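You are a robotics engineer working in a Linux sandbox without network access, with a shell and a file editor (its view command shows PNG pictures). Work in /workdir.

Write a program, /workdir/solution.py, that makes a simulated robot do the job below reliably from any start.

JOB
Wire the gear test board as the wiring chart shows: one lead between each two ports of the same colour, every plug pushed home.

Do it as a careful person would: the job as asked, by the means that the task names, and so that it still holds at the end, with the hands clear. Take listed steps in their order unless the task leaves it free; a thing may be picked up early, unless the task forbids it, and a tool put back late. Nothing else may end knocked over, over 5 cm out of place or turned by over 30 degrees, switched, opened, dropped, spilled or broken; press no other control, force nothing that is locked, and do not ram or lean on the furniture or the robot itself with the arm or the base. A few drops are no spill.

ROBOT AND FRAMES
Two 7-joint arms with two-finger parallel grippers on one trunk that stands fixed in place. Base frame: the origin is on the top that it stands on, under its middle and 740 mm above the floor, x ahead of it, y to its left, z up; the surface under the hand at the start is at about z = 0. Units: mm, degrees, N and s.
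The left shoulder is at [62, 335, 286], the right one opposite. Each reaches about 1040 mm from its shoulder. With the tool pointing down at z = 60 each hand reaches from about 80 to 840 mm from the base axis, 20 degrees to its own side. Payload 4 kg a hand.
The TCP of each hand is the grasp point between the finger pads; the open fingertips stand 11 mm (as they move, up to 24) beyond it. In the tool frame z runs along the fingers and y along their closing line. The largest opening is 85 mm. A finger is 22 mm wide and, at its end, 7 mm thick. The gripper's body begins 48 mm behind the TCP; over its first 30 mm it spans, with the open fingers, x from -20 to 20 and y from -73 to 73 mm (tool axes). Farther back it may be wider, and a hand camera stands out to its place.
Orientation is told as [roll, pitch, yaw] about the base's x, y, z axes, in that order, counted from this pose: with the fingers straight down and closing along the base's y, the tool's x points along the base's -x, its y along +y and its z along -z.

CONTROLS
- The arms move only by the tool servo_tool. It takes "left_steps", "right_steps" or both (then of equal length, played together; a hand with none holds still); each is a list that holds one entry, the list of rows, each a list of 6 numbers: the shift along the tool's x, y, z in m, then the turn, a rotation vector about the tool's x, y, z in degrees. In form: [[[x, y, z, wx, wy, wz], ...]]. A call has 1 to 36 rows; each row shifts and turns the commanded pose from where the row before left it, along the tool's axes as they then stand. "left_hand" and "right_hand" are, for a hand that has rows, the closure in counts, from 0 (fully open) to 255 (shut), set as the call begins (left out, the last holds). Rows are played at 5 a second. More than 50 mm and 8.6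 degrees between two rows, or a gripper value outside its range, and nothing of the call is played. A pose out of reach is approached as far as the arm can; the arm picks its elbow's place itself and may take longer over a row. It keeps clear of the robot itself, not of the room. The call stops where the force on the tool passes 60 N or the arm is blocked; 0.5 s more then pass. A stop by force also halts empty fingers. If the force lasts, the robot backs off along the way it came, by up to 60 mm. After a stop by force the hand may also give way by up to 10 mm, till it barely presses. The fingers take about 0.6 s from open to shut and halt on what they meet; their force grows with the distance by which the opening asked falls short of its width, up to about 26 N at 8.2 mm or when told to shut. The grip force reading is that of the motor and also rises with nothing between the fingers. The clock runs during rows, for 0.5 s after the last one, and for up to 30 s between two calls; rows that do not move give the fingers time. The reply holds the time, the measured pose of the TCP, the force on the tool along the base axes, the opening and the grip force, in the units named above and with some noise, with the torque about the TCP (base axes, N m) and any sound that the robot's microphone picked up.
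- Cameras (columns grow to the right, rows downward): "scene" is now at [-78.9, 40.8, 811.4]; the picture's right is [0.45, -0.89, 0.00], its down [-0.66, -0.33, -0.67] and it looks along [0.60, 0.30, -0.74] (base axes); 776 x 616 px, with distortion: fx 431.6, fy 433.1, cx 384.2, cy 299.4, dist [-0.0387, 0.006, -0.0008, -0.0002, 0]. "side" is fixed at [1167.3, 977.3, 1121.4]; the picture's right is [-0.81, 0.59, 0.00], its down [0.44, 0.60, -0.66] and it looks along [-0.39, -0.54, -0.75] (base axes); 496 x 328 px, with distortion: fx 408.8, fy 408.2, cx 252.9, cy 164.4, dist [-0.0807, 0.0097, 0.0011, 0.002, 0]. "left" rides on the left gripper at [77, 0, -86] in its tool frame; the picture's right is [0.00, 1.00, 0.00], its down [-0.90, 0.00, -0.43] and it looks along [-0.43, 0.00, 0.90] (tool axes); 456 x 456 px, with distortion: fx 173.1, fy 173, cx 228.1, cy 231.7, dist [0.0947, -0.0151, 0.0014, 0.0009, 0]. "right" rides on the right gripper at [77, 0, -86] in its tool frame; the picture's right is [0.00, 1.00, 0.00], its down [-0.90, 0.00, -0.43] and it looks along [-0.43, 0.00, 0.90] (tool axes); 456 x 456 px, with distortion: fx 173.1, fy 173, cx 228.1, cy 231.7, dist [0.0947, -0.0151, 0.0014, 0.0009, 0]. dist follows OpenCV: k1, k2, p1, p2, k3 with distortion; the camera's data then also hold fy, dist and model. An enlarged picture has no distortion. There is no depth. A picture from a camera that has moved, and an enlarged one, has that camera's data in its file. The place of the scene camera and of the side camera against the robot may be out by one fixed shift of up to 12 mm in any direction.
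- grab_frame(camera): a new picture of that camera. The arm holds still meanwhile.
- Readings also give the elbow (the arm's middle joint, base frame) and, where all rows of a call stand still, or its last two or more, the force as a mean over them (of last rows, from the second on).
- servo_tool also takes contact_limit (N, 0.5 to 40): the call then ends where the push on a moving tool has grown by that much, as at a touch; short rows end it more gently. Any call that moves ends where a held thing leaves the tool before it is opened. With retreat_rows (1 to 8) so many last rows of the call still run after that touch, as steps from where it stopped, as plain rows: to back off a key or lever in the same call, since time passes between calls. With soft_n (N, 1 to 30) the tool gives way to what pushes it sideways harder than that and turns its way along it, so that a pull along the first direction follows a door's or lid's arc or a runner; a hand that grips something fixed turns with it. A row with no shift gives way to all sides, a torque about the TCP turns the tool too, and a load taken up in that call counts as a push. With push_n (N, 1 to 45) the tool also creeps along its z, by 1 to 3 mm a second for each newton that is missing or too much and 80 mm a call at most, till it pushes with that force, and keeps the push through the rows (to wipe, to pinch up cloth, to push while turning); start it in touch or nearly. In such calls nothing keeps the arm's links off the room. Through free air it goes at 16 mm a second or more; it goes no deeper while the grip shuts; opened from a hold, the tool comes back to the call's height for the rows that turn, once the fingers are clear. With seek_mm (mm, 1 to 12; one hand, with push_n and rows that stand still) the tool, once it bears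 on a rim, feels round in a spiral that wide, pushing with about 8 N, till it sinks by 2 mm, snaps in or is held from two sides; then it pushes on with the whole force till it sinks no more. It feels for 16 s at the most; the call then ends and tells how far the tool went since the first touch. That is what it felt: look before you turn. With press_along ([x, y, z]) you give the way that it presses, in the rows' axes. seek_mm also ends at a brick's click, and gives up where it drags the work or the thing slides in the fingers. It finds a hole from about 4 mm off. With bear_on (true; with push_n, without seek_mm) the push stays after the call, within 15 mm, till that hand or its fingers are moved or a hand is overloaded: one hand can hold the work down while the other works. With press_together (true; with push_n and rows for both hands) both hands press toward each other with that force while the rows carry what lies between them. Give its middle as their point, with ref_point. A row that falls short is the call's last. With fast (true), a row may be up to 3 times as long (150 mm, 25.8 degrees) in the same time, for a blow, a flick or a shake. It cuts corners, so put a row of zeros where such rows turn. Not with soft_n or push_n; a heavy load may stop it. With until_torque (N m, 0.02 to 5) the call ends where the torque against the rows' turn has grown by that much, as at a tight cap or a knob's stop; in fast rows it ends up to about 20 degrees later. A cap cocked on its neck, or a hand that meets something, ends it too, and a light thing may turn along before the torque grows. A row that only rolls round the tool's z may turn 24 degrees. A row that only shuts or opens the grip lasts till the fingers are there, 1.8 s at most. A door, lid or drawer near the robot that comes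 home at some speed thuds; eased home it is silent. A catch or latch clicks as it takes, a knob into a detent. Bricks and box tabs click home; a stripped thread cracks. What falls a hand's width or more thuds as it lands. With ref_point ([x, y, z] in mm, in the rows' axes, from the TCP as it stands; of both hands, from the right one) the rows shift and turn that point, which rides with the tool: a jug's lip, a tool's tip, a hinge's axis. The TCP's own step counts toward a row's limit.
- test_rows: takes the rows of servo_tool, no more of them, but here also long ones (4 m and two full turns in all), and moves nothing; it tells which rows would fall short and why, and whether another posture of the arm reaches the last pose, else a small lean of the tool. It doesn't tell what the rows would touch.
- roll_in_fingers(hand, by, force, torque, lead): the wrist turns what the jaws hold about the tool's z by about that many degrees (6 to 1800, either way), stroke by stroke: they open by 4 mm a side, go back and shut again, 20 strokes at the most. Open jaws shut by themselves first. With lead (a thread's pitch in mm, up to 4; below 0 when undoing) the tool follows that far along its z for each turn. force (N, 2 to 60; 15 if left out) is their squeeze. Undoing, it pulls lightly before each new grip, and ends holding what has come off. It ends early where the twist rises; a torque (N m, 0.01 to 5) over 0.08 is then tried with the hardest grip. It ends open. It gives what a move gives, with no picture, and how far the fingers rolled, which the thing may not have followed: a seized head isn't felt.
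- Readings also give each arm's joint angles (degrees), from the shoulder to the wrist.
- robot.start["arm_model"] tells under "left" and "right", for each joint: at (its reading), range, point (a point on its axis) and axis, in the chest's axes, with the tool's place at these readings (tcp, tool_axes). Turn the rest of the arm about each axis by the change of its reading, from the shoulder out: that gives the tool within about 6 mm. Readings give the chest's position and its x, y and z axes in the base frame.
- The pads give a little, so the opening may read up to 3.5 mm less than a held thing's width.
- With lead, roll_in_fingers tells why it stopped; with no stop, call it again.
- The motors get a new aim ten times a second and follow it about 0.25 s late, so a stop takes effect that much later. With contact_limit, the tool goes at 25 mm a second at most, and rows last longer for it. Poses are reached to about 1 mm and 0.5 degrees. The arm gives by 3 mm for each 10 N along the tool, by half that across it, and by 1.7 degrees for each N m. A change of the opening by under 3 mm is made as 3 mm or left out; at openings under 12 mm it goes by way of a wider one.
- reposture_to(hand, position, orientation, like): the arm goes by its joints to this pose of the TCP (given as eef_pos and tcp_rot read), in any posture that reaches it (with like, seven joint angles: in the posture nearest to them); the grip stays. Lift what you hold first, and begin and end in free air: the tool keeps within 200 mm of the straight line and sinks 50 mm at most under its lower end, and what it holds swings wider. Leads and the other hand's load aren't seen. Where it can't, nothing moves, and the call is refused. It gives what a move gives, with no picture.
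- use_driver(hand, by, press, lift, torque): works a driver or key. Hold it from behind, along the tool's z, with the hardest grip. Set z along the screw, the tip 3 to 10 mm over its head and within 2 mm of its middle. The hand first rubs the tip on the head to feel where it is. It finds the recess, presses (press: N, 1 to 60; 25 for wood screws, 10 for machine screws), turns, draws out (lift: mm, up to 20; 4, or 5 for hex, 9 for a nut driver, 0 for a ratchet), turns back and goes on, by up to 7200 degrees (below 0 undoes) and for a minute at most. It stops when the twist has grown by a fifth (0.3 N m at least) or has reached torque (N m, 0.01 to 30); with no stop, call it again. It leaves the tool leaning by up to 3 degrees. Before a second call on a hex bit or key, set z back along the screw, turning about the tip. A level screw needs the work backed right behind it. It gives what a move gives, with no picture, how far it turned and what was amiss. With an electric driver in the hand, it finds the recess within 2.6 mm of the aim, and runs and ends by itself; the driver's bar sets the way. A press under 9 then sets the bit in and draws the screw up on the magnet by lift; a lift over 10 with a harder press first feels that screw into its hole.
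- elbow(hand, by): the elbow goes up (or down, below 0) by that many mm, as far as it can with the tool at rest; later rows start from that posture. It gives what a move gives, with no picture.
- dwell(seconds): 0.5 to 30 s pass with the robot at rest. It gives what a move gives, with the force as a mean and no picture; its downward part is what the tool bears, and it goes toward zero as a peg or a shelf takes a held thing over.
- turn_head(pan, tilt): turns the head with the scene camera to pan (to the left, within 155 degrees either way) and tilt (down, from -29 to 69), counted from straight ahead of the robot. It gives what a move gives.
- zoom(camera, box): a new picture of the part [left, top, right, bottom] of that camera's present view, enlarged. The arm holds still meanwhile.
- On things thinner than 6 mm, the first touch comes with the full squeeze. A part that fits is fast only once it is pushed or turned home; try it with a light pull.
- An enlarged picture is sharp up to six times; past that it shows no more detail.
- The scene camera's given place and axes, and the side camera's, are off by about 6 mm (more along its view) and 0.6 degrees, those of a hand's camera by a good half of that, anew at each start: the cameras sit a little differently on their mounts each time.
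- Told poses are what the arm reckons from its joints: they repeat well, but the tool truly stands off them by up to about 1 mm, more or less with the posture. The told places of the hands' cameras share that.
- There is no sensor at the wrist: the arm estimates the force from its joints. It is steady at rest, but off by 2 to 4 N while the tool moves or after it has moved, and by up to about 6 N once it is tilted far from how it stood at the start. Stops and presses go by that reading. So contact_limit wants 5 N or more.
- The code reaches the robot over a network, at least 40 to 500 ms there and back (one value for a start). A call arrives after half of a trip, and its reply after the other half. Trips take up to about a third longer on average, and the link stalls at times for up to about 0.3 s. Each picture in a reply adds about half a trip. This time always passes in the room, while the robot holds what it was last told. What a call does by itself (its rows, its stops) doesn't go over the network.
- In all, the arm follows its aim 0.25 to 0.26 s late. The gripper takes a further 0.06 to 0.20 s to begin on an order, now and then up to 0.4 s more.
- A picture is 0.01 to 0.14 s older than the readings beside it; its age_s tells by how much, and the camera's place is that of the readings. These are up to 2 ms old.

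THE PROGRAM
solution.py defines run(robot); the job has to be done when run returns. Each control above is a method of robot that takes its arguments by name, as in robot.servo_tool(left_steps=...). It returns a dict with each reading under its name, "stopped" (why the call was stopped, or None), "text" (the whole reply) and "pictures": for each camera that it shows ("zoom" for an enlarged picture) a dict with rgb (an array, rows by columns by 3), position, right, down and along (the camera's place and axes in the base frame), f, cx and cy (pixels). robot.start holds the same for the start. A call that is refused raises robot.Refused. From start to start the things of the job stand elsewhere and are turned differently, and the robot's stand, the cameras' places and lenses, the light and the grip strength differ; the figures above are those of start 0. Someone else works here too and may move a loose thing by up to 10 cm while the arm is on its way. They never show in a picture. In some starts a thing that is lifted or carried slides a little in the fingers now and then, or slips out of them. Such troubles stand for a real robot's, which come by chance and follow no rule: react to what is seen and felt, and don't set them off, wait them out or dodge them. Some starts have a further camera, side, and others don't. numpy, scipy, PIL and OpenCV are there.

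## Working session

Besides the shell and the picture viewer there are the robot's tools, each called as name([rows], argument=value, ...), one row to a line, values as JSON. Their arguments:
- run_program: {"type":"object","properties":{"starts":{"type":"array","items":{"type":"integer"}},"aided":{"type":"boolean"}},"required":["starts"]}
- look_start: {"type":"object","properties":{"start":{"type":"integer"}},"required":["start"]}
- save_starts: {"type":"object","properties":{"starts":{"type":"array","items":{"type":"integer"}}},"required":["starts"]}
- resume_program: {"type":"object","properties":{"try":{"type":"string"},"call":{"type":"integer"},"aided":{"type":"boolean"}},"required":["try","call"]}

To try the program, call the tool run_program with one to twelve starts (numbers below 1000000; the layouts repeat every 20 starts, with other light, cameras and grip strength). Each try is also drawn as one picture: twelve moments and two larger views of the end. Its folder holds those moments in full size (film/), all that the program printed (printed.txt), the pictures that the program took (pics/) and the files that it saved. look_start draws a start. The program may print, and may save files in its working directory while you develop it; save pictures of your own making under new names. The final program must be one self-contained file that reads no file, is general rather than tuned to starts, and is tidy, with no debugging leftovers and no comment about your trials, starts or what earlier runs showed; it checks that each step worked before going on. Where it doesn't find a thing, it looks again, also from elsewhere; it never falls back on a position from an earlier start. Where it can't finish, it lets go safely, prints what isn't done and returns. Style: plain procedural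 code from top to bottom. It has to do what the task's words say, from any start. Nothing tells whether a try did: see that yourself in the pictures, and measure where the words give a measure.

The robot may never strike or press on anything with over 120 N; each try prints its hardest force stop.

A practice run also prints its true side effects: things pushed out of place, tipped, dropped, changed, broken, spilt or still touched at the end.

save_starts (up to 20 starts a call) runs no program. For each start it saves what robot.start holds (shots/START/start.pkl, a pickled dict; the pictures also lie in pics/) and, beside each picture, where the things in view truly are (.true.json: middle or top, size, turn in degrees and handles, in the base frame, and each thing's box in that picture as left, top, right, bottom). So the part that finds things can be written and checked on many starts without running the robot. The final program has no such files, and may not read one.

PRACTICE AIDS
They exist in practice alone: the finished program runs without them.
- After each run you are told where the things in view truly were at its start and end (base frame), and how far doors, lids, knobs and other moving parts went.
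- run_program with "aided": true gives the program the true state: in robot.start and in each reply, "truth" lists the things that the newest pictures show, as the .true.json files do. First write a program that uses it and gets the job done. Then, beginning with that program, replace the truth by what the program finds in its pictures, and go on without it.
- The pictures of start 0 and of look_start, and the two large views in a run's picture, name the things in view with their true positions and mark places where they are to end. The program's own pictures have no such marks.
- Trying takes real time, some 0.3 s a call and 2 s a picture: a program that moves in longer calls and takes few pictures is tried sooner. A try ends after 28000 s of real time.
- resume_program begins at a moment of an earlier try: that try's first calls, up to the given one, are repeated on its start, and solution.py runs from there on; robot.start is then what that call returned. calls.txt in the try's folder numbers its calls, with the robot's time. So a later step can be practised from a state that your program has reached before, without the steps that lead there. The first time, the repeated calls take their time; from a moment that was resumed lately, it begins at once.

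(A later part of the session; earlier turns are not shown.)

run_program(starts=[0,1,2,3,4,5,6,7,8,9,10,11])

```text
start 0: the program ran to its end; ended at 22 s after 11 calls; force stops 0; side effects: none; picture: runs/007_start0/film.png
truly, at the start (base frame, mm): gear lead middle [735.0, -34.0, 2.0]; white plug middle [643.0, -52.0, 6.0], turned 89.0 degrees; white plug middle [643.0, -13.0, 6.0], turned 89.0 degrees; gear lead middle [691.0, 133.0, 2.0]; white plug middle [622.0, 67.0, 6.0], turned 122.0 degrees; white plug middle [603.0, 101.0, 6.0], turned 122.0 degrees; gear lead middle [738.0, 180.0, 3.0]; white plug middle [645.0, 166.0, 6.0], turned 89.0 degrees; white plug middle [646.0, 204.0, 5.0], turned 86.0 degrees; gear lead middle [691.0, 272.0, 2.0]; white plug middle [598.0, 257.0, 6.0], turned 88.0 degrees; white plug middle [599.0, 295.0, 6.0], turned 88.0 degrees; gear lead middle [745.0, 365.0, 2.0]; white plug middle [656.0, 333.0, 6.0], turned 98.0 degrees; white plug middle [651.0, 370.0, 6.0], turned 98.0 degrees; gear lead middle [773.0, 441.0, 2.0]
truly, at the end (base frame, mm): gear lead middle [735.0, -34.0, 2.0]; white plug middle [643.0, -52.0, 6.0], turned 89.0 degrees; white plug middle [643.0, -13.0, 6.0], turned 89.0 degrees; gear lead middle [691.0, 133.0, 2.0]; white plug middle [622.0, 67.0, 6.0], turned 122.0 degrees; white plug middle [603.0, 101.0, 6.0], turned 122.0 degrees; gear lead middle [738.0, 180.0, 3.0]; white plug middle [645.0, 166.0, 6.0], turned 89.0 degrees; white plug middle [646.0, 204.0, 5.0], turned 86.0 degrees; gear lead middle [691.0, 272.0, 2.0]; white plug middle [598.0, 257.0, 6.0], turned 88.0 degrees; white plug middle [599.0, 295.0, 6.0], turned 88.0 degrees; gear lead middle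 [745.0, 365.0, 2.0]; white plug middle [656.0, 333.0, 6.0], turned 98.0 degrees; white plug middle [651.0, 370.0, 6.0], turned 98.0 degrees; gear lead middle [773.0, 441.0, 2.0]
[6.0, 39.8, 0.3, 55.6, -0.2, 84.4, -5.7] [-5.4, 13.9, -3.3, 66.0, 0.6, 100.1, 2.2]

start 1: the program ran to its end; ended at 22 s after 11 calls; force stops 0; side effects: none; picture: runs/007_start1/film.png
truly, at the start (base frame, mm): gear lead middle [714.0, -216.0, 2.0]; white plug middle [628.0, -176.0, 6.0], turned 54.0 degrees; white plug middle [651.0, -146.0, 6.0], turned 54.0 degrees; gear lead middle [748.0, -48.0, 2.0]; white plug middle [655.0, -64.0, 6.0], turned 88.0 degrees; white plug middle [656.0, -26.0, 6.0], turned 88.0 degrees; gear lead middle [672.0, 5.0, 2.0]; white plug middle [581.0, -17.0, 6.0], turned 91.0 degrees; white plug middle [580.0, 21.0, 6.0], turned 91.0 degrees; gear lead middle [634.0, 124.0, 2.0]; white plug middle [542.0, 112.0, 6.0], turned 89.0 degrees; white plug middle [542.0, 151.0, 6.0], turned 89.0 degrees; gear lead middle [723.0, 164.0, 2.0]; white plug middle [629.0, 150.0, 6.0], turned 86.0 degrees; white plug middle [632.0, 189.0, 6.0], turned 86.0 degrees; gear lead middle [679.0, 233.0, 2.0]
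truly, at the end (base frame, mm): gear lead middle [714.0, -216.0, 2.0]; white plug middle [628.0, -176.0, 6.0], turned 54.0 degrees; white plug middle [651.0, -146.0, 6.0], turned 54.0 degrees; gear lead middle [748.0, -48.0, 2.0]; white plug middle [655.0, -64.0, 6.0], turned 88.0 degrees; white plug middle [656.0, -26.0, 6.0], turned 88.0 degrees; gear lead middle [672.0, 5.0, 2.0]; white plug middle [581.0, -17.0, 6.0], turned 91.0 degrees; white plug middle [580.0, 21.0, 6.0], turned 91.0 degrees; gear lead middle [634.0, 124.0, 2.0]; white plug middle [542.0, 112.0, 6.0], turned 89.0 degrees; white plug middle [542.0, 151.0, 6.0], turned 89.0 degrees; gear lead middle [723.0, 164.0, 2.0]; white plug middle [629.0, 150.0, 6.0], turned 86.0 degrees; white plug middle [632.0, 189.0, 6.0], turned 86.0 degrees; gear lead middle [679.0, 233.0, 2.0]
[5.8, 40.0, 0.1, 55.1, 0.0, 85.0, -5.8] [-5.1, 14.0, -2.9, 65.9, 0.6, 100.1, 2.5]

start 2: the program ran to its end; ended at 25 s after 11 calls; force stops 0; side effects: none; picture: runs/007_start2/film.png
truly, at the start (base frame, mm): gear lead middle [752.0, -48.0, 2.0]; white plug middle [659.0, -37.0, 6.0], turned 72.0 degrees; white plug middle [671.0, -1.0, 6.0], turned 72.0 degrees; gear lead middle [748.0, 87.0, 2.0]; white plug middle [655.0, 71.0, 6.0], turned 88.0 degrees; white plug middle [656.0, 109.0, 6.0], turned 88.0 degrees; gear lead middle [766.0, 144.0, 2.0]; white plug middle [672.0, 148.0, 6.0], turned 76.0 degrees; white plug middle [682.0, 185.0, 6.0], turned 76.0 degrees; gear lead middle [734.0, 249.0, 2.0]; white plug middle [640.0, 239.0, 6.0], turned 84.0 degrees; white plug middle [644.0, 277.0, 6.0], turned 84.0 degrees; gear lead middle [780.0, 364.0, 2.0]; white plug middle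 [689.0, 339.0, 6.0], turned 94.0 degrees; white plug middle [687.0, 376.0, 6.0], turned 94.0 degrees; gear lead middle [713.0, 398.0, 4.0]
truly, at the end (base frame, mm): gear lead middle [752.0, -48.0, 2.0]; white plug middle [659.0, -37.0, 6.0], turned 72.0 degrees; white plug middle [671.0, -1.0, 6.0], turned 72.0 degrees; gear lead middle [748.0, 87.0, 2.0]; white plug middle [655.0, 71.0, 6.0], turned 88.0 degrees; white plug middle [656.0, 109.0, 6.0], turned 88.0 degrees; gear lead middle [766.0, 144.0, 2.0]; white plug middle [672.0, 148.0, 6.0], turned 76.0 degrees; white plug middle [682.0, 185.0, 6.0], turned 76.0 degrees; gear lead middle [734.0, 249.0, 2.0]; white plug middle [640.0, 239.0, 6.0], turned 84.0 degrees; white plug middle [644.0, 277.0, 6.0], turned 84.0 degrees; gear lead middle [780.0, 364.0, 2.0]; white plug middle [689.0, 339.0, 6.0], turned 94.0 degrees; white plug middle [687.0, 376.0, 6.0], turned 94.0 degrees; gear lead middle [713.0, 398.0, 4.0]
[6.5, 39.9, 1.6, 55.4, -1.2, 84.8, -5.3] [-4.4, 13.9, -1.7, 66.1, 0.1, 100.0, 2.9]

start 3: the program ran to its end; ended at 20 s after 11 calls; force stops 0; side effects: none; picture: runs/007_start3/film.png
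truly, at the start (base frame, mm): gear lead middle [822.0, 22.0, 2.0]; white plug middle [731.0, -3.0, 6.0], turned 93.0 degrees; white plug middle [729.0, 35.0, 6.0], turned 93.0 degrees; gear lead middle [807.0, 112.0, 2.0]; white plug middle [722.0, 71.0, 6.0], turned 104.0 degrees; white plug middle [713.0, 108.0, 6.0], turned 104.0 degrees; gear lead middle [804.0, 173.0, 2.0]; white plug middle [711.0, 163.0, 6.0], turned 84.0 degrees; white plug middle [714.0, 201.0, 6.0], turned 84.0 degrees; gear lead middle [788.0, 243.0, 2.0]; white plug middle [694.0, 246.0, 6.0], turned 76.0 degrees; white plug middle [703.0, 283.0, 6.0], turned 77.0 degrees; gear lead middle [665.0, 267.0, 3.0]; white plug middle [601.0, 217.0, 6.0], turned 62.0 degrees; white plug middle [618.0, 251.0, 6.0], turned 62.0 degrees; gear lead middle [799.0, 427.0, 3.0]
truly, at the end (base frame, mm): gear lead middle [822.0, 22.0, 2.0]; white plug middle [731.0, -3.0, 6.0], turned 93.0 degrees; white plug middle [729.0, 35.0, 6.0], turned 93.0 degrees; gear lead middle [807.0, 112.0, 2.0]; white plug middle [722.0, 71.0, 6.0], turned 104.0 degrees; white plug middle [713.0, 108.0, 6.0], turned 104.0 degrees; gear lead middle [804.0, 173.0, 2.0]; white plug middle [711.0, 163.0, 6.0], turned 84.0 degrees; white plug middle [714.0, 201.0, 6.0], turned 84.0 degrees; gear lead middle [788.0, 243.0, 2.0]; white plug middle [694.0, 246.0, 6.0], turned 76.0 degrees; white plug middle [703.0, 283.0, 6.0], turned 77.0 degrees; gear lead middle [665.0, 267.0, 3.0]; white plug middle [601.0, 217.0, 6.0], turned 62.0 degrees; white plug middle [618.0, 251.0, 6.0], turned 62.0 degrees; gear lead middle [799.0, 427.0, 3.0]
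[6.3, 40.0, 0.4, 55.2, 0.3, 84.8, -5.8] [-5.0, 14.0, -2.9, 65.9, 0.7, 100.2, 2.3]

start 4: the program ran to its end; ended at 25 s after 11 calls; force stops 0; side effects: none; picture: runs/007_start4/film.png
truly, at the start (base frame, mm): gear lead middle [778.0, -34.0, 2.0]; white plug middle [685.0, -50.0, 6.0], turned 88.0 degrees; white plug middle [686.0, -12.0, 6.0], turned 88.0 degrees; gear lead middle [709.0, 15.0, 2.0]; white plug middle [613.0, 28.0, 6.0], turned 59.0 degrees; white plug middle [633.0, 60.0, 6.0], turned 59.0 degrees; gear lead middle [763.0, 245.0, 2.0]; white plug middle [674.0, 213.0, 6.0], turned 98.0 degrees; white plug middle [669.0, 251.0, 6.0], turned 98.0 degrees; gear lead middle [689.0, 174.0, 2.0]; white plug middle [595.0, 183.0, 6.0], turned 73.0 degrees; white plug middle [606.0, 219.0, 6.0], turned 73.0 degrees; gear lead middle [661.0, 291.0, 2.0]; white plug middle [570.0, 269.0, 6.0], turned 92.0 degrees; white plug middle [568.0, 307.0, 6.0], turned 92.0 degrees; gear lead middle [719.0, 342.0, 2.0]
truly, at the end (base frame, mm): gear lead middle [778.0, -34.0, 2.0]; white plug middle [685.0, -50.0, 6.0], turned 88.0 degrees; white plug middle [686.0, -12.0, 6.0], turned 88.0 degrees; gear lead middle [709.0, 15.0, 2.0]; white plug middle [613.0, 28.0, 6.0], turned 59.0 degrees; white plug middle [633.0, 60.0, 6.0], turned 59.0 degrees; gear lead middle [763.0, 245.0, 2.0]; white plug middle [674.0, 213.0, 6.0], turned 98.0 degrees; white plug middle [669.0, 251.0, 6.0], turned 98.0 degrees; gear lead middle [689.0, 174.0, 2.0]; white plug middle [595.0, 183.0, 6.0], turned 73.0 degrees; white plug middle [606.0, 219.0, 6.0], turned 73.0 degrees; gear lead middle [661.0, 291.0, 2.0]; white plug middle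 [570.0, 269.0, 6.0], turned 92.0 degrees; white plug middle [568.0, 307.0, 6.0], turned 92.0 degrees; gear lead middle [719.0, 342.0, 2.0]
[6.0, 40.1, 0.5, 55.1, -0.3, 84.9, -5.6] [-4.3, 14.1, -1.9, 65.7, 0.4, 100.3, 2.5]

start 5: the program ran to its end; ended at 21 s after 11 calls; force stops 0; side effects: none; picture: runs/007_start5/film.png
truly, at the start (base frame, mm): gear lead middle [747.0, 25.0, 4.0]; white plug middle [664.0, -26.0, 5.0], turned 113.0 degrees; white plug middle [657.0, 9.0, 5.0], turned 108.0 degrees; gear lead middle [751.0, 78.0, 3.0]; white plug middle [666.0, 53.0, 5.0], turned 93.0 degrees; white plug middle [651.0, 87.0, 6.0], turned 95.0 degrees; gear lead middle [758.0, 193.0, 2.0]; white plug middle [678.0, 143.0, 6.0], turned 110.0 degrees; white plug middle [665.0, 179.0, 6.0], turned 110.0 degrees; gear lead middle [763.0, 255.0, 2.0]; white plug middle [671.0, 234.0, 6.0], turned 91.0 degrees; white plug middle [670.0, 272.0, 6.0], turned 91.0 degrees; gear lead middle [670.0, 291.0, 2.0]; white plug middle [596.0, 231.0, 6.0], turned 92.0 degrees; white plug middle [595.0, 269.0, 6.0], turned 92.0 degrees; gear lead middle [692.0, 441.0, 2.0]
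truly, at the end (base frame, mm): gear lead middle [747.0, 25.0, 4.0]; white plug middle [664.0, -26.0, 5.0], turned 113.0 degrees; white plug middle [657.0, 9.0, 5.0], turned 108.0 degrees; gear lead middle [751.0, 78.0, 3.0]; white plug middle [666.0, 53.0, 5.0], turned 93.0 degrees; white plug middle [651.0, 87.0, 6.0], turned 95.0 degrees; gear lead middle [758.0, 193.0, 2.0]; white plug middle [678.0, 143.0, 6.0], turned 110.0 degrees; white plug middle [665.0, 179.0, 6.0], turned 110.0 degrees; gear lead middle [763.0, 255.0, 2.0]; white plug middle [671.0, 234.0, 6.0], turned 91.0 degrees; white plug middle [670.0, 272.0, 6.0], turned 91.0 degrees; gear lead middle [670.0, 291.0, 2.0]; white plug middle [596.0, 231.0, 6.0], turned 92.0 degrees; white plug middle [595.0, 269.0, 6.0], turned 92.0 degrees; gear lead middle [692.0, 441.0, 2.0]
[5.8, 40.2, 0.1, 54.6, -0.2, 85.3, -5.8] [-4.3, 13.9, -2.0, 66.1, 0.6, 100.0, 2.5]

start 6: the program ran to its end; ended at 25 s after 11 calls; force stops 0; side effects: none; picture: runs/007_start6/film.png
truly, at the start (base frame, mm): gear lead middle [700.0, -68.0, 2.0]; white plug middle [635.0, -136.0, 6.0], turned 124.0 degrees; white plug middle [613.0, -104.0, 6.0], turned 124.0 degrees; gear lead middle [808.0, -19.0, 2.0]; white plug middle [718.0, -45.0, 6.0], turned 94.0 degrees; white plug middle [715.0, -6.0, 6.0], turned 93.0 degrees; gear lead middle [714.0, 37.0, 2.0]; white plug middle [620.0, 51.0, 6.0], turned 70.0 degrees; white plug middle [634.0, 87.0, 6.0], turned 70.0 degrees; gear lead middle [761.0, 149.0, 2.0]; white plug middle [667.0, 147.0, 6.0], turned 80.0 degrees; white plug middle [674.0, 184.0, 6.0], turned 80.0 degrees; gear lead middle [701.0, 232.0, 2.0]; white plug middle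 [607.0, 238.0, 6.0], turned 74.0 degrees; white plug middle [617.0, 275.0, 6.0], turned 74.0 degrees; gear lead middle [797.0, 314.0, 2.0]
truly, at the end (base frame, mm): gear lead middle [700.0, -68.0, 2.0]; white plug middle [635.0, -136.0, 6.0], turned 124.0 degrees; white plug middle [613.0, -104.0, 6.0], turned 124.0 degrees; gear lead middle [808.0, -19.0, 2.0]; white plug middle [718.0, -45.0, 6.0], turned 94.0 degrees; white plug middle [715.0, -6.0, 6.0], turned 93.0 degrees; gear lead middle [714.0, 37.0, 2.0]; white plug middle [620.0, 51.0, 6.0], turned 70.0 degrees; white plug middle [634.0, 87.0, 6.0], turned 70.0 degrees; gear lead middle [761.0, 149.0, 2.0]; white plug middle [667.0, 147.0, 6.0], turned 80.0 degrees; white plug middle [674.0, 184.0, 6.0], turned 80.0 degrees; gear lead middle [701.0, 232.0, 2.0]; white plug middle [607.0, 238.0, 6.0], turned 74.0 degrees; white plug middle [617.0, 275.0, 6.0], turned 74.0 degrees; gear lead middle [797.0, 314.0, 2.0]
[6.3, 40.2, 0.9, 55.0, -0.2, 85.3, -5.6] [-3.1, 14.0, -0.1, 65.8, 0.0, 100.3, 3.1]

start 7: the program ran to its end; ended at 24 s after 11 calls; force stops 0; side effects: none; picture: runs/007_start7/film.png
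truly, at the start (base frame, mm): gear lead middle [714.0, -146.0, 2.0]; white plug middle [623.0, -120.0, 6.0], turned 63.0 degrees; white plug middle [641.0, -86.0, 6.0], turned 63.0 degrees; gear lead middle [702.0, 4.0, 2.0]; white plug middle [611.0, -20.0, 6.0], turned 93.0 degrees; white plug middle [609.0, 18.0, 6.0], turned 93.0 degrees; gear lead middle [738.0, 101.0, 2.0]; white plug middle [647.0, 76.0, 6.0], turned 93.0 degrees; white plug middle [644.0, 114.0, 6.0], turned 93.0 degrees; gear lead middle [719.0, 171.0, 2.0]; white plug middle [626.0, 154.0, 6.0], turned 89.0 degrees; white plug middle [627.0, 192.0, 6.0], turned 89.0 degrees; gear lead middle [727.0, 248.0, 2.0]; white plug middle [634.0, 234.0, 6.0], turned 87.0 degrees; white plug middle [636.0, 272.0, 6.0], turned 87.0 degrees; gear lead middle [785.0, 386.0, 3.0]
truly, at the end (base frame, mm): gear lead middle [714.0, -146.0, 2.0]; white plug middle [623.0, -120.0, 6.0], turned 63.0 degrees; white plug middle [641.0, -86.0, 6.0], turned 63.0 degrees; gear lead middle [702.0, 4.0, 2.0]; white plug middle [611.0, -20.0, 6.0], turned 93.0 degrees; white plug middle [609.0, 18.0, 6.0], turned 93.0 degrees; gear lead middle [738.0, 101.0, 2.0]; white plug middle [647.0, 76.0, 6.0], turned 93.0 degrees; white plug middle [644.0, 114.0, 6.0], turned 93.0 degrees; gear lead middle [719.0, 171.0, 2.0]; white plug middle [626.0, 154.0, 6.0], turned 89.0 degrees; white plug middle [627.0, 192.0, 6.0], turned 89.0 degrees; gear lead middle [727.0, 248.0, 2.0]; white plug middle [634.0, 234.0, 6.0], turned 87.0 degrees; white plug middle [636.0, 272.0, 6.0], turned 87.0 degrees; gear lead middle [785.0, 386.0, 3.0]
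[6.7, 39.8, 1.6, 55.3, -0.9, 84.7, -5.3] [-3.8, 14.0, -1.2, 65.9, 0.3, 100.1, 2.6]

start 8: the program ran to its end; ended at 20 s after 11 calls; force stops 0; side effects: none; picture: runs/007_start8/film.png
truly, at the start (base frame, mm): gear lead middle [790.0, -2.0, 2.0]; white plug middle [701.0, -35.0, 6.0], turned 99.0 degrees; white plug middle [696.0, 3.0, 6.0], turned 99.0 degrees; gear lead middle [845.0, 193.0, 1.0]; white plug middle [752.0, 177.0, 6.0], turned 88.0 degrees; white plug middle [754.0, 215.0, 6.0], turned 87.0 degrees; gear lead middle [752.0, 131.0, 2.0]; white plug middle [657.0, 129.0, 6.0], turned 79.0 degrees; white plug middle [664.0, 167.0, 6.0], turned 79.0 degrees; gear lead middle [769.0, 296.0, 4.0]; white plug middle [694.0, 243.0, 5.0], turned 112.0 degrees; white plug middle [688.0, 253.0, 6.0], turned 114.0 degrees; gear lead middle [726.0, 304.0, 10.0]; white plug middle [793.0, 221.0, 6.0], turned -103.0 degrees; white plug middle [621.0, 373.0, 5.0], turned 65.0 degrees; gear lead middle [734.0, 425.0, 2.0]
truly, at the end (base frame, mm): gear lead middle [790.0, -2.0, 2.0]; white plug middle [701.0, -35.0, 6.0], turned 99.0 degrees; white plug middle [696.0, 3.0, 6.0], turned 99.0 degrees; gear lead middle [845.0, 193.0, 1.0]; white plug middle [752.0, 177.0, 6.0], turned 88.0 degrees; white plug middle [754.0, 215.0, 6.0], turned 87.0 degrees; gear lead middle [752.0, 131.0, 2.0]; white plug middle [657.0, 129.0, 6.0], turned 79.0 degrees; white plug middle [664.0, 167.0, 6.0], turned 79.0 degrees; gear lead middle [769.0, 296.0, 4.0]; white plug middle [694.0, 243.0, 5.0], turned 112.0 degrees; white plug middle [688.0, 253.0, 6.0], turned 114.0 degrees; gear lead middle [726.0, 304.0, 10.0]; white plug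 middle [793.0, 221.0, 6.0], turned -103.0 degrees; white plug middle [621.0, 373.0, 5.0], turned 65.0 degrees; gear lead middle [734.0, 425.0, 2.0]
[5.9, 40.1, 0.0, 55.0, 0.0, 85.0, -5.6] [-4.3, 13.8, -1.8, 66.1, 0.5, 100.0, 2.5]

start 9: the program ran to its end; ended at 21 s after 11 calls; force stops 0; side effects: none; picture: runs/007_start9/film.png
truly, at the start (base frame, mm): gear lead middle [760.0, -128.0, 2.0]; white plug middle [667.0, -137.0, 6.0], turned 84.0 degrees; white plug middle [671.0, -99.0, 6.0], turned 84.0 degrees; gear lead middle [713.0, 6.0, 2.0]; white plug middle [637.0, -35.0, 6.0], turned 123.0 degrees; white plug middle [617.0, -3.0, 6.0], turned 123.0 degrees; gear lead middle [775.0, 48.0, 2.0]; white plug middle [682.0, 34.0, 6.0], turned 87.0 degrees; white plug middle [684.0, 72.0, 6.0], turned 87.0 degrees; gear lead middle [739.0, 143.0, 2.0]; white plug middle [649.0, 118.0, 6.0], turned 94.0 degrees; white plug middle [646.0, 156.0, 6.0], turned 94.0 degrees; gear lead middle [695.0, 217.0, 2.0]; white plug middle [602.0, 206.0, 6.0], turned 85.0 degrees; white plug middle [605.0, 244.0, 6.0], turned 85.0 degrees; gear lead middle [754.0, 336.0, 3.0]
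truly, at the end (base frame, mm): gear lead middle [760.0, -128.0, 2.0]; white plug middle [667.0, -137.0, 6.0], turned 84.0 degrees; white plug middle [671.0, -99.0, 6.0], turned 84.0 degrees; gear lead middle [713.0, 6.0, 2.0]; white plug middle [637.0, -35.0, 6.0], turned 123.0 degrees; white plug middle [617.0, -3.0, 6.0], turned 123.0 degrees; gear lead middle [775.0, 48.0, 2.0]; white plug middle [682.0, 34.0, 6.0], turned 87.0 degrees; white plug middle [684.0, 72.0, 6.0], turned 87.0 degrees; gear lead middle [739.0, 143.0, 2.0]; white plug middle [649.0, 118.0, 6.0], turned 94.0 degrees; white plug middle [646.0, 156.0, 6.0], turned 94.0 degrees; gear lead middle [695.0, 217.0, 2.0]; white plug middle [602.0, 206.0, 6.0], turned 85.0 degrees; white plug middle [605.0, 244.0, 6.0], turned 85.0 degrees; gear lead middle [754.0, 336.0, 3.0]
[5.9, 40.0, 0.2, 55.2, -0.2, 84.9, -5.7] [-3.9, 13.9, -1.3, 66.1, 0.3, 100.0, 2.8]

start 10: the program ran to its end; ended at 20 s after 11 calls; force stops 0; side effects: none; picture: runs/007_start10/film.png
truly, at the start (base frame, mm): gear lead middle [750.0, -8.0, 2.0]; white plug middle [656.0, -9.0, 6.0], turned 79.0 degrees; white plug middle [663.0, 28.0, 6.0], turned 79.0 degrees; gear lead middle [815.0, 70.0, 2.0]; white plug middle [722.0, 90.0, 6.0], turned 66.0 degrees; white plug middle [738.0, 125.0, 6.0], turned 67.0 degrees; gear lead middle [716.0, 121.0, 2.0]; white plug middle [622.0, 126.0, 6.0], turned 75.0 degrees; white plug middle [632.0, 163.0, 6.0], turned 75.0 degrees; gear lead middle [716.0, 259.0, 2.0]; white plug middle [637.0, 208.0, 6.0], turned 111.0 degrees; white plug middle [623.0, 244.0, 6.0], turned 111.0 degrees; gear lead middle [737.0, 325.0, 2.0]; white plug middle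 [646.0, 302.0, 6.0], turned 93.0 degrees; white plug middle [644.0, 340.0, 6.0], turned 93.0 degrees; gear lead middle [770.0, 406.0, 2.0]
truly, at the end (base frame, mm): gear lead middle [750.0, -8.0, 2.0]; white plug middle [656.0, -9.0, 6.0], turned 79.0 degrees; white plug middle [663.0, 28.0, 6.0], turned 79.0 degrees; gear lead middle [815.0, 70.0, 2.0]; white plug middle [722.0, 90.0, 6.0], turned 66.0 degrees; white plug middle [738.0, 125.0, 6.0], turned 67.0 degrees; gear lead middle [716.0, 121.0, 2.0]; white plug middle [622.0, 126.0, 6.0], turned 75.0 degrees; white plug middle [632.0, 163.0, 6.0], turned 75.0 degrees; gear lead middle [716.0, 259.0, 2.0]; white plug middle [637.0, 208.0, 6.0], turned 111.0 degrees; white plug middle [623.0, 244.0, 6.0], turned 111.0 degrees; gear lead middle [737.0, 325.0, 2.0]; white plug middle [646.0, 302.0, 6.0], turned 93.0 degrees; white plug middle [644.0, 340.0, 6.0], turned 93.0 degrees; gear lead middle [770.0, 406.0, 2.0]
[5.3, 40.1, -0.9, 55.0, 0.6, 85.1, -5.9] [-3.5, 13.9, -0.8, 66.1, 0.2, 100.0, 2.7]

start 11: the program ran to its end; ended at 21 s after 11 calls; force stops 0; side effects: none; picture: runs/007_start11/film.png
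truly, at the start (base frame, mm): gear lead middle [796.0, -56.0, 1.0]; white plug middle [713.0, -99.0, 5.0], turned 105.0 degrees; white plug middle [703.0, -62.0, 5.0], turned 105.0 degrees; gear lead middle [697.0, -39.0, 2.0]; white plug middle [602.0, -43.0, 6.0], turned 56.0 degrees; white plug middle [624.0, -12.0, 6.0], turned 56.0 degrees; gear lead middle [638.0, 33.0, 2.0]; white plug middle [544.0, 46.0, 6.0], turned 70.0 degrees; white plug middle [557.0, 82.0, 6.0], turned 70.0 degrees; gear lead middle [656.0, 120.0, 2.0]; white plug middle [568.0, 154.0, 6.0], turned 58.0 degrees; white plug middle [589.0, 186.0, 6.0], turned 58.0 degrees; gear lead middle [658.0, 283.0, 2.0]; white plug middle [576.0, 238.0, 6.0], turned 107.0 degrees; white plug middle [565.0, 274.0, 6.0], turned 107.0 degrees; gear lead middle [650.0, 328.0, 6.0]
truly, at the end (base frame, mm): gear lead middle [796.0, -56.0, 1.0]; white plug middle [713.0, -99.0, 5.0], turned 105.0 degrees; white plug middle [703.0, -62.0, 5.0], turned 105.0 degrees; gear lead middle [697.0, -39.0, 2.0]; white plug middle [602.0, -43.0, 6.0], turned 56.0 degrees; white plug middle [624.0, -12.0, 6.0], turned 56.0 degrees; gear lead middle [638.0, 33.0, 2.0]; white plug middle [544.0, 46.0, 6.0], turned 70.0 degrees; white plug middle [557.0, 82.0, 6.0], turned 70.0 degrees; gear lead middle [656.0, 120.0, 2.0]; white plug middle [568.0, 154.0, 6.0], turned 58.0 degrees; white plug middle [589.0, 186.0, 6.0], turned 58.0 degrees; gear lead middle [658.0, 283.0, 2.0]; white plug middle [576.0, 238.0, 6.0], turned 107.0 degrees; white plug middle [565.0, 274.0, 6.0], turned 107.0 degrees; gear lead middle [650.0, 328.0, 6.0]
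[6.3, 40.1, 1.2, 55.1, -1.1, 85.1, -5.0] [-4.1, 13.9, -1.5, 66.0, 0.3, 100.0, 2.5]
```

run_program(starts=[12,13,14,15,16,17,18,19])

```text
start 12: the program ran to its end; ended at 21 s after 11 calls; force stops 0; side effects: none; picture: runs/008_start12/film.png
truly, at the start (base frame, mm): gear lead middle [768.0, -11.0, 2.0]; white plug middle [682.0, -59.0, 5.0], turned 110.0 degrees; white plug middle [678.0, -23.0, 6.0], turned 106.0 degrees; gear lead middle [751.0, 43.0, 3.0]; white plug middle [659.0, 40.0, 5.0], turned 80.0 degrees; white plug middle [661.0, 79.0, 6.0], turned 79.0 degrees; gear lead middle [658.0, 25.0, 3.0]; white plug middle [566.0, 42.0, 6.0], turned 67.0 degrees; white plug middle [581.0, 77.0, 6.0], turned 67.0 degrees; gear lead middle [667.0, 154.0, 2.0]; white plug middle [573.0, 146.0, 6.0], turned 83.0 degrees; white plug middle [577.0, 184.0, 6.0], turned 83.0 degrees; gear lead middle [683.0, 257.0, 2.0]; white plug middle [591.0, 237.0, 6.0], turned 91.0 degrees; white plug middle [590.0, 275.0, 6.0], turned 91.0 degrees; gear lead middle [677.0, 332.0, 2.0]
truly, at the end (base frame, mm): gear lead middle [768.0, -11.0, 2.0]; white plug middle [682.0, -59.0, 5.0], turned 110.0 degrees; white plug middle [678.0, -23.0, 6.0], turned 106.0 degrees; gear lead middle [751.0, 43.0, 3.0]; white plug middle [659.0, 40.0, 5.0], turned 80.0 degrees; white plug middle [661.0, 79.0, 6.0], turned 79.0 degrees; gear lead middle [658.0, 25.0, 3.0]; white plug middle [566.0, 42.0, 6.0], turned 67.0 degrees; white plug middle [581.0, 77.0, 6.0], turned 67.0 degrees; gear lead middle [667.0, 154.0, 2.0]; white plug middle [573.0, 146.0, 6.0], turned 83.0 degrees; white plug middle [577.0, 184.0, 6.0], turned 83.0 degrees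; gear lead middle [683.0, 257.0, 2.0]; white plug middle [591.0, 237.0, 6.0], turned 91.0 degrees; white plug middle [590.0, 275.0, 6.0], turned 91.0 degrees; gear lead middle [677.0, 332.0, 2.0]
[6.0, 40.2, 0.2, 54.9, 0.1, 85.1, -6.2] [-3.4, 14.0, -0.9, 65.9, 0.4, 100.3, 2.7]

start 13: the program ran to its end; ended at 21 s after 11 calls; force stops 0; side effects: none; picture: runs/008_start13/film.png
truly, at the start (base frame, mm): gear lead middle [804.0, -139.0, 2.0]; white plug middle [711.0, -125.0, 6.0], turned 70.0 degrees; white plug middle [724.0, -89.0, 6.0], turned 70.0 degrees; gear lead middle [743.0, -1.0, 3.0]; white plug middle [649.0, -15.0, 5.0], turned 87.0 degrees; white plug middle [652.0, 24.0, 6.0], turned 86.0 degrees; gear lead middle [700.0, 41.0, 2.0]; white plug middle [609.0, 68.0, 6.0], turned 61.0 degrees; white plug middle [628.0, 102.0, 6.0], turned 61.0 degrees; gear lead middle [783.0, 138.0, 2.0]; white plug middle [689.0, 127.0, 6.0], turned 85.0 degrees; white plug middle [692.0, 165.0, 6.0], turned 85.0 degrees; gear lead middle [729.0, 282.0, 2.0]; white plug middle [645.0, 238.0, 6.0], turned 107.0 degrees; white plug middle [636.0, 275.0, 6.0], turned 101.0 degrees; gear lead middle [737.0, 344.0, 2.0]
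truly, at the end (base frame, mm): gear lead middle [804.0, -139.0, 2.0]; white plug middle [711.0, -125.0, 6.0], turned 70.0 degrees; white plug middle [724.0, -89.0, 6.0], turned 70.0 degrees; gear lead middle [743.0, -1.0, 3.0]; white plug middle [649.0, -15.0, 5.0], turned 87.0 degrees; white plug middle [652.0, 24.0, 6.0], turned 86.0 degrees; gear lead middle [700.0, 41.0, 2.0]; white plug middle [609.0, 68.0, 6.0], turned 61.0 degrees; white plug middle [628.0, 102.0, 6.0], turned 61.0 degrees; gear lead middle [783.0, 138.0, 2.0]; white plug middle [689.0, 127.0, 6.0], turned 85.0 degrees; white plug middle [692.0, 165.0, 6.0], turned 85.0 degrees; gear lead middle [729.0, 282.0, 2.0]; white plug middle [645.0, 238.0, 6.0], turned 107.0 degrees; white plug middle [636.0, 275.0, 6.0], turned 101.0 degrees; gear lead middle [737.0, 344.0, 2.0]
[6.4, 40.1, 0.9, 55.0, -0.4, 85.1, -5.7] [-4.3, 14.0, -1.9, 65.8, 0.5, 100.2, 2.5]

start 14: the program ran to its end; ended at 25 s after 11 calls; force stops 0; side effects: none; picture: runs/008_start14/film.png
truly, at the start (base frame, mm): gear lead middle [699.0, -148.0, 2.0]; white plug middle [605.0, -148.0, 6.0], turned 78.0 degrees; white plug middle [613.0, -111.0, 6.0], turned 78.0 degrees; gear lead middle [650.0, -11.0, 2.0]; white plug middle [556.0, -18.0, 6.0], turned 83.0 degrees; white plug middle [561.0, 20.0, 6.0], turned 83.0 degrees; gear lead middle [699.0, 75.0, 2.0]; white plug middle [605.0, 63.0, 6.0], turned 85.0 degrees; white plug middle [608.0, 101.0, 6.0], turned 85.0 degrees; gear lead middle [646.0, 154.0, 2.0]; white plug middle [553.0, 139.0, 6.0], turned 88.0 degrees; white plug middle [555.0, 177.0, 6.0], turned 88.0 degrees; gear lead middle [677.0, 226.0, 2.0]; white plug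 middle [582.0, 222.0, 6.0], turned 81.0 degrees; white plug middle [589.0, 260.0, 6.0], turned 81.0 degrees; gear lead middle [688.0, 335.0, 2.0]
truly, at the end (base frame, mm): gear lead middle [699.0, -148.0, 2.0]; white plug middle [605.0, -148.0, 6.0], turned 78.0 degrees; white plug middle [613.0, -111.0, 6.0], turned 78.0 degrees; gear lead middle [650.0, -11.0, 2.0]; white plug middle [556.0, -18.0, 6.0], turned 83.0 degrees; white plug middle [561.0, 20.0, 6.0], turned 83.0 degrees; gear lead middle [699.0, 75.0, 2.0]; white plug middle [605.0, 63.0, 6.0], turned 85.0 degrees; white plug middle [608.0, 101.0, 6.0], turned 85.0 degrees; gear lead middle [646.0, 154.0, 2.0]; white plug middle [553.0, 139.0, 6.0], turned 88.0 degrees; white plug middle [555.0, 177.0, 6.0], turned 88.0 degrees; gear lead middle [677.0, 226.0, 2.0]; white plug middle [582.0, 222.0, 6.0], turned 81.0 degrees; white plug middle [589.0, 260.0, 6.0], turned 81.0 degrees; gear lead middle [688.0, 335.0, 2.0]
[5.7, 40.0, -0.1, 55.0, 0.0, 85.0, -5.6] [-4.4, 13.9, -2.0, 66.1, 0.5, 100.0, 2.4]

start 15: the program ran to its end; ended at 21 s after 11 calls; force stops 0; side effects: none; picture: runs/008_start15/film.png
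truly, at the start (base frame, mm): gear lead middle [836.0, -64.0, 2.0]; white plug middle [756.0, -113.0, 6.0], turned 109.0 degrees; white plug middle [743.0, -77.0, 6.0], turned 109.0 degrees; gear lead middle [776.0, -20.0, 2.0]; white plug middle [682.0, -30.0, 6.0], turned 87.0 degrees; white plug middle [686.0, 7.0, 6.0], turned 84.0 degrees; gear lead middle [684.0, -67.0, 10.0]; white plug middle [605.0, -32.0, 5.0], turned -107.0 degrees; white plug middle [615.0, -3.0, 6.0], turned -138.0 degrees; gear lead middle [724.0, 193.0, 4.0]; white plug middle [645.0, 137.0, 5.0], turned 116.0 degrees; white plug middle [634.0, 174.0, 5.0], turned 113.0 degrees; gear lead middle [727.0, 250.0, 3.0]; white plug middle [637.0, 242.0, 5.0], turned 83.0 degrees; white plug middle [634.0, 280.0, 6.0], turned 83.0 degrees; gear lead middle [752.0, 377.0, 2.0]
truly, at the end (base frame, mm): gear lead middle [836.0, -64.0, 2.0]; white plug middle [756.0, -113.0, 6.0], turned 109.0 degrees; white plug middle [743.0, -77.0, 6.0], turned 109.0 degrees; gear lead middle [776.0, -20.0, 2.0]; white plug middle [682.0, -30.0, 6.0], turned 87.0 degrees; white plug middle [686.0, 7.0, 6.0], turned 84.0 degrees; gear lead middle [684.0, -67.0, 10.0]; white plug middle [605.0, -32.0, 5.0], turned -107.0 degrees; white plug middle [615.0, -3.0, 6.0], turned -138.0 degrees; gear lead middle [724.0, 193.0, 4.0]; white plug middle [645.0, 137.0, 5.0], turned 116.0 degrees; white plug middle [634.0, 174.0, 5.0], turned 113.0 degrees; gear lead middle [727.0, 250.0, 3.0]; white plug middle [637.0, 242.0, 5.0], turned 83.0 degrees; white plug middle [634.0, 280.0, 6.0], turned 83.0 degrees; gear lead middle [752.0, 377.0, 2.0]
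[5.7, 40.1, -0.4, 54.9, 0.3, 85.1, -5.8] [-3.6, 14.0, -0.7, 65.9, -0.1, 100.1, 3.0]

start 16: the program ran to its end; ended at 20 s after 11 calls; force stops 0; side effects: none; picture: runs/008_start16/film.png
truly, at the start (base frame, mm): gear lead middle [749.0, -136.0, 2.0]; white plug middle [658.0, -109.0, 6.0], turned 61.0 degrees; white plug middle [676.0, -76.0, 6.0], turned 61.0 degrees; gear lead middle [824.0, -11.0, 2.0]; white plug middle [730.0, -10.0, 6.0], turned 78.0 degrees; white plug middle [738.0, 26.0, 6.0], turned 78.0 degrees; gear lead middle [760.0, 57.0, 2.0]; white plug middle [666.0, 52.0, 6.0], turned 81.0 degrees; white plug middle [671.0, 89.0, 6.0], turned 81.0 degrees; gear lead middle [765.0, 188.0, 2.0]; white plug middle [688.0, 135.0, 6.0], turned 113.0 degrees; white plug middle [673.0, 170.0, 6.0], turned 113.0 degrees; gear lead middle [707.0, 269.0, 2.0]; white plug middle [619.0, 237.0, 6.0], turned 100.0 degrees; white plug middle [612.0, 274.0, 6.0], turned 90.0 degrees; gear lead middle [703.0, 331.0, 2.0]
truly, at the end (base frame, mm): gear lead middle [749.0, -136.0, 2.0]; white plug middle [658.0, -109.0, 6.0], turned 61.0 degrees; white plug middle [676.0, -76.0, 6.0], turned 61.0 degrees; gear lead middle [824.0, -11.0, 2.0]; white plug middle [730.0, -10.0, 6.0], turned 78.0 degrees; white plug middle [738.0, 26.0, 6.0], turned 78.0 degrees; gear lead middle [760.0, 57.0, 2.0]; white plug middle [666.0, 52.0, 6.0], turned 81.0 degrees; white plug middle [671.0, 89.0, 6.0], turned 81.0 degrees; gear lead middle [765.0, 188.0, 2.0]; white plug middle [688.0, 135.0, 6.0], turned 113.0 degrees; white plug middle [673.0, 170.0, 6.0], turned 113.0 degrees; gear lead middle [707.0, 269.0, 2.0]; white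 plug middle [619.0, 237.0, 6.0], turned 100.0 degrees; white plug middle [612.0, 274.0, 6.0], turned 90.0 degrees; gear lead middle [703.0, 331.0, 2.0]
[5.8, 40.2, -0.6, 54.7, 0.6, 85.3, -6.0] [-5.0, 14.0, -3.0, 65.8, 0.8, 100.2, 2.2]

start 17: the program ran to its end; ended at 21 s after 11 calls; force stops 0; side effects: none; picture: runs/008_start17/film.png
truly, at the start (base frame, mm): gear lead middle [749.0, -107.0, 2.0]; white plug middle [655.0, -112.0, 6.0], turned 81.0 degrees; white plug middle [661.0, -74.0, 6.0], turned 81.0 degrees; gear lead middle [796.0, -34.0, 2.0]; white plug middle [701.0, -38.0, 6.0], turned 81.0 degrees; white plug middle [707.0, 0.0, 6.0], turned 81.0 degrees; gear lead middle [782.0, 91.0, 2.0]; white plug middle [689.0, 75.0, 6.0], turned 88.0 degrees; white plug middle [690.0, 113.0, 6.0], turned 88.0 degrees; gear lead middle [679.0, 143.0, 4.0]; white plug middle [619.0, 68.0, 6.0], turned 121.0 degrees; white plug middle [599.0, 100.0, 5.0], turned 121.0 degrees; gear lead middle [700.0, 180.0, 2.0]; white plug middle [613.0, 144.0, 6.0], turned 101.0 degrees; white plug middle [606.0, 182.0, 6.0], turned 101.0 degrees; gear lead middle [707.0, 244.0, 2.0]
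truly, at the end (base frame, mm): gear lead middle [749.0, -107.0, 2.0]; white plug middle [655.0, -112.0, 6.0], turned 81.0 degrees; white plug middle [661.0, -74.0, 6.0], turned 81.0 degrees; gear lead middle [796.0, -34.0, 2.0]; white plug middle [701.0, -38.0, 6.0], turned 81.0 degrees; white plug middle [707.0, 0.0, 6.0], turned 81.0 degrees; gear lead middle [782.0, 91.0, 2.0]; white plug middle [689.0, 75.0, 6.0], turned 88.0 degrees; white plug middle [690.0, 113.0, 6.0], turned 88.0 degrees; gear lead middle [679.0, 143.0, 4.0]; white plug middle [619.0, 68.0, 6.0], turned 121.0 degrees; white plug middle [599.0, 100.0, 5.0], turned 121.0 degrees; gear lead middle [700.0, 180.0, 2.0]; white plug middle [613.0, 144.0, 6.0], turned 101.0 degrees; white plug middle [606.0, 182.0, 6.0], turned 101.0 degrees; gear lead middle [707.0, 244.0, 2.0]
[5.4, 40.2, -0.7, 54.7, 0.2, 85.3, -5.9] [-4.4, 13.9, -2.0, 66.1, 0.5, 100.0, 2.5]

start 18: the program ran to its end; ended at 23 s after 11 calls; force stops 0; side effects: none; picture: runs/008_start18/film.png
truly, at the start (base frame, mm): gear lead middle [777.0, -117.0, 3.0]; white plug middle [691.0, -156.0, 6.0], turned 101.0 degrees; white plug middle [683.0, -116.0, 6.0], turned 105.0 degrees; gear lead middle [688.0, -72.0, 2.0]; white plug middle [602.0, -34.0, 6.0], turned 55.0 degrees; white plug middle [623.0, -3.0, 6.0], turned 55.0 degrees; gear lead middle [789.0, 59.0, 2.0]; white plug middle [694.0, 60.0, 6.0], turned 78.0 degrees; white plug middle [703.0, 97.0, 6.0], turned 78.0 degrees; gear lead middle [773.0, 202.0, 4.0]; white plug middle [692.0, 155.0, 6.0], turned 110.0 degrees; white plug middle [678.0, 190.0, 6.0], turned 109.0 degrees; gear lead middle [703.0, 186.0, 2.0]; white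 plug middle [611.0, 168.0, 6.0], turned 89.0 degrees; white plug middle [611.0, 206.0, 6.0], turned 89.0 degrees; gear lead middle [688.0, 310.0, 2.0]
truly, at the end (base frame, mm): gear lead middle [777.0, -117.0, 3.0]; white plug middle [691.0, -156.0, 6.0], turned 101.0 degrees; white plug middle [683.0, -116.0, 6.0], turned 105.0 degrees; gear lead middle [688.0, -72.0, 2.0]; white plug middle [602.0, -34.0, 6.0], turned 55.0 degrees; white plug middle [623.0, -3.0, 6.0], turned 55.0 degrees; gear lead middle [789.0, 59.0, 2.0]; white plug middle [694.0, 60.0, 6.0], turned 78.0 degrees; white plug middle [703.0, 97.0, 6.0], turned 78.0 degrees; gear lead middle [773.0, 202.0, 4.0]; white plug middle [692.0, 155.0, 6.0], turned 110.0 degrees; white plug middle [678.0, 190.0, 6.0], turned 109.0 degrees; gear lead middle [703.0, 186.0, 2.0]; white plug middle [611.0, 168.0, 6.0], turned 89.0 degrees; white plug middle [611.0, 206.0, 6.0], turned 89.0 degrees; gear lead middle [688.0, 310.0, 2.0]
[6.5, 40.0, 1.4, 55.4, -0.8, 84.7, -5.3] [-3.7, 13.9, -1.0, 66.0, 0.1, 100.1, 3.0]

start 19: the program ran to its end; ended at 23 s after 11 calls; force stops 0; side effects: none; picture: runs/008_start19/film.png
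truly, at the start (base frame, mm): gear lead middle [802.0, -126.0, 3.0]; white plug middle [711.0, -100.0, 6.0], turned 62.0 degrees; white plug middle [730.0, -65.0, 6.0], turned 64.0 degrees; gear lead middle [730.0, -66.0, 2.0]; white plug middle [641.0, -32.0, 6.0], turned 56.0 degrees; white plug middle [662.0, 0.0, 6.0], turned 56.0 degrees; gear lead middle [769.0, 49.0, 2.0]; white plug middle [675.0, 43.0, 6.0], turned 82.0 degrees; white plug middle [680.0, 80.0, 6.0], turned 82.0 degrees; gear lead middle [724.0, 103.0, 2.0]; white plug middle [629.0, 121.0, 6.0], turned 58.0 degrees; white plug middle [650.0, 153.0, 6.0], turned 58.0 degrees; gear lead middle [715.0, 283.0, 2.0]; white plug middle [643.0, 222.0, 6.0], turned 118.0 degrees; white plug middle [625.0, 256.0, 6.0], turned 118.0 degrees; gear lead middle [713.0, 328.0, 4.0]
truly, at the end (base frame, mm): gear lead middle [802.0, -126.0, 3.0]; white plug middle [711.0, -100.0, 6.0], turned 62.0 degrees; white plug middle [730.0, -65.0, 6.0], turned 64.0 degrees; gear lead middle [730.0, -66.0, 2.0]; white plug middle [641.0, -32.0, 6.0], turned 56.0 degrees; white plug middle [662.0, 0.0, 6.0], turned 56.0 degrees; gear lead middle [769.0, 49.0, 2.0]; white plug middle [675.0, 43.0, 6.0], turned 82.0 degrees; white plug middle [680.0, 80.0, 6.0], turned 82.0 degrees; gear lead middle [724.0, 103.0, 2.0]; white plug middle [629.0, 121.0, 6.0], turned 58.0 degrees; white plug middle [650.0, 153.0, 6.0], turned 58.0 degrees; gear lead middle [715.0, 283.0, 2.0]; white plug middle [643.0, 222.0, 6.0], turned 118.0 degrees; white plug middle [625.0, 256.0, 6.0], turned 118.0 degrees; gear lead middle [713.0, 328.0, 4.0]
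[5.8, 40.3, -0.1, 54.6, 0.2, 85.3, -5.8] [-3.3, 13.9, -0.1, 66.1, -0.2, 100.1, 3.2]
```

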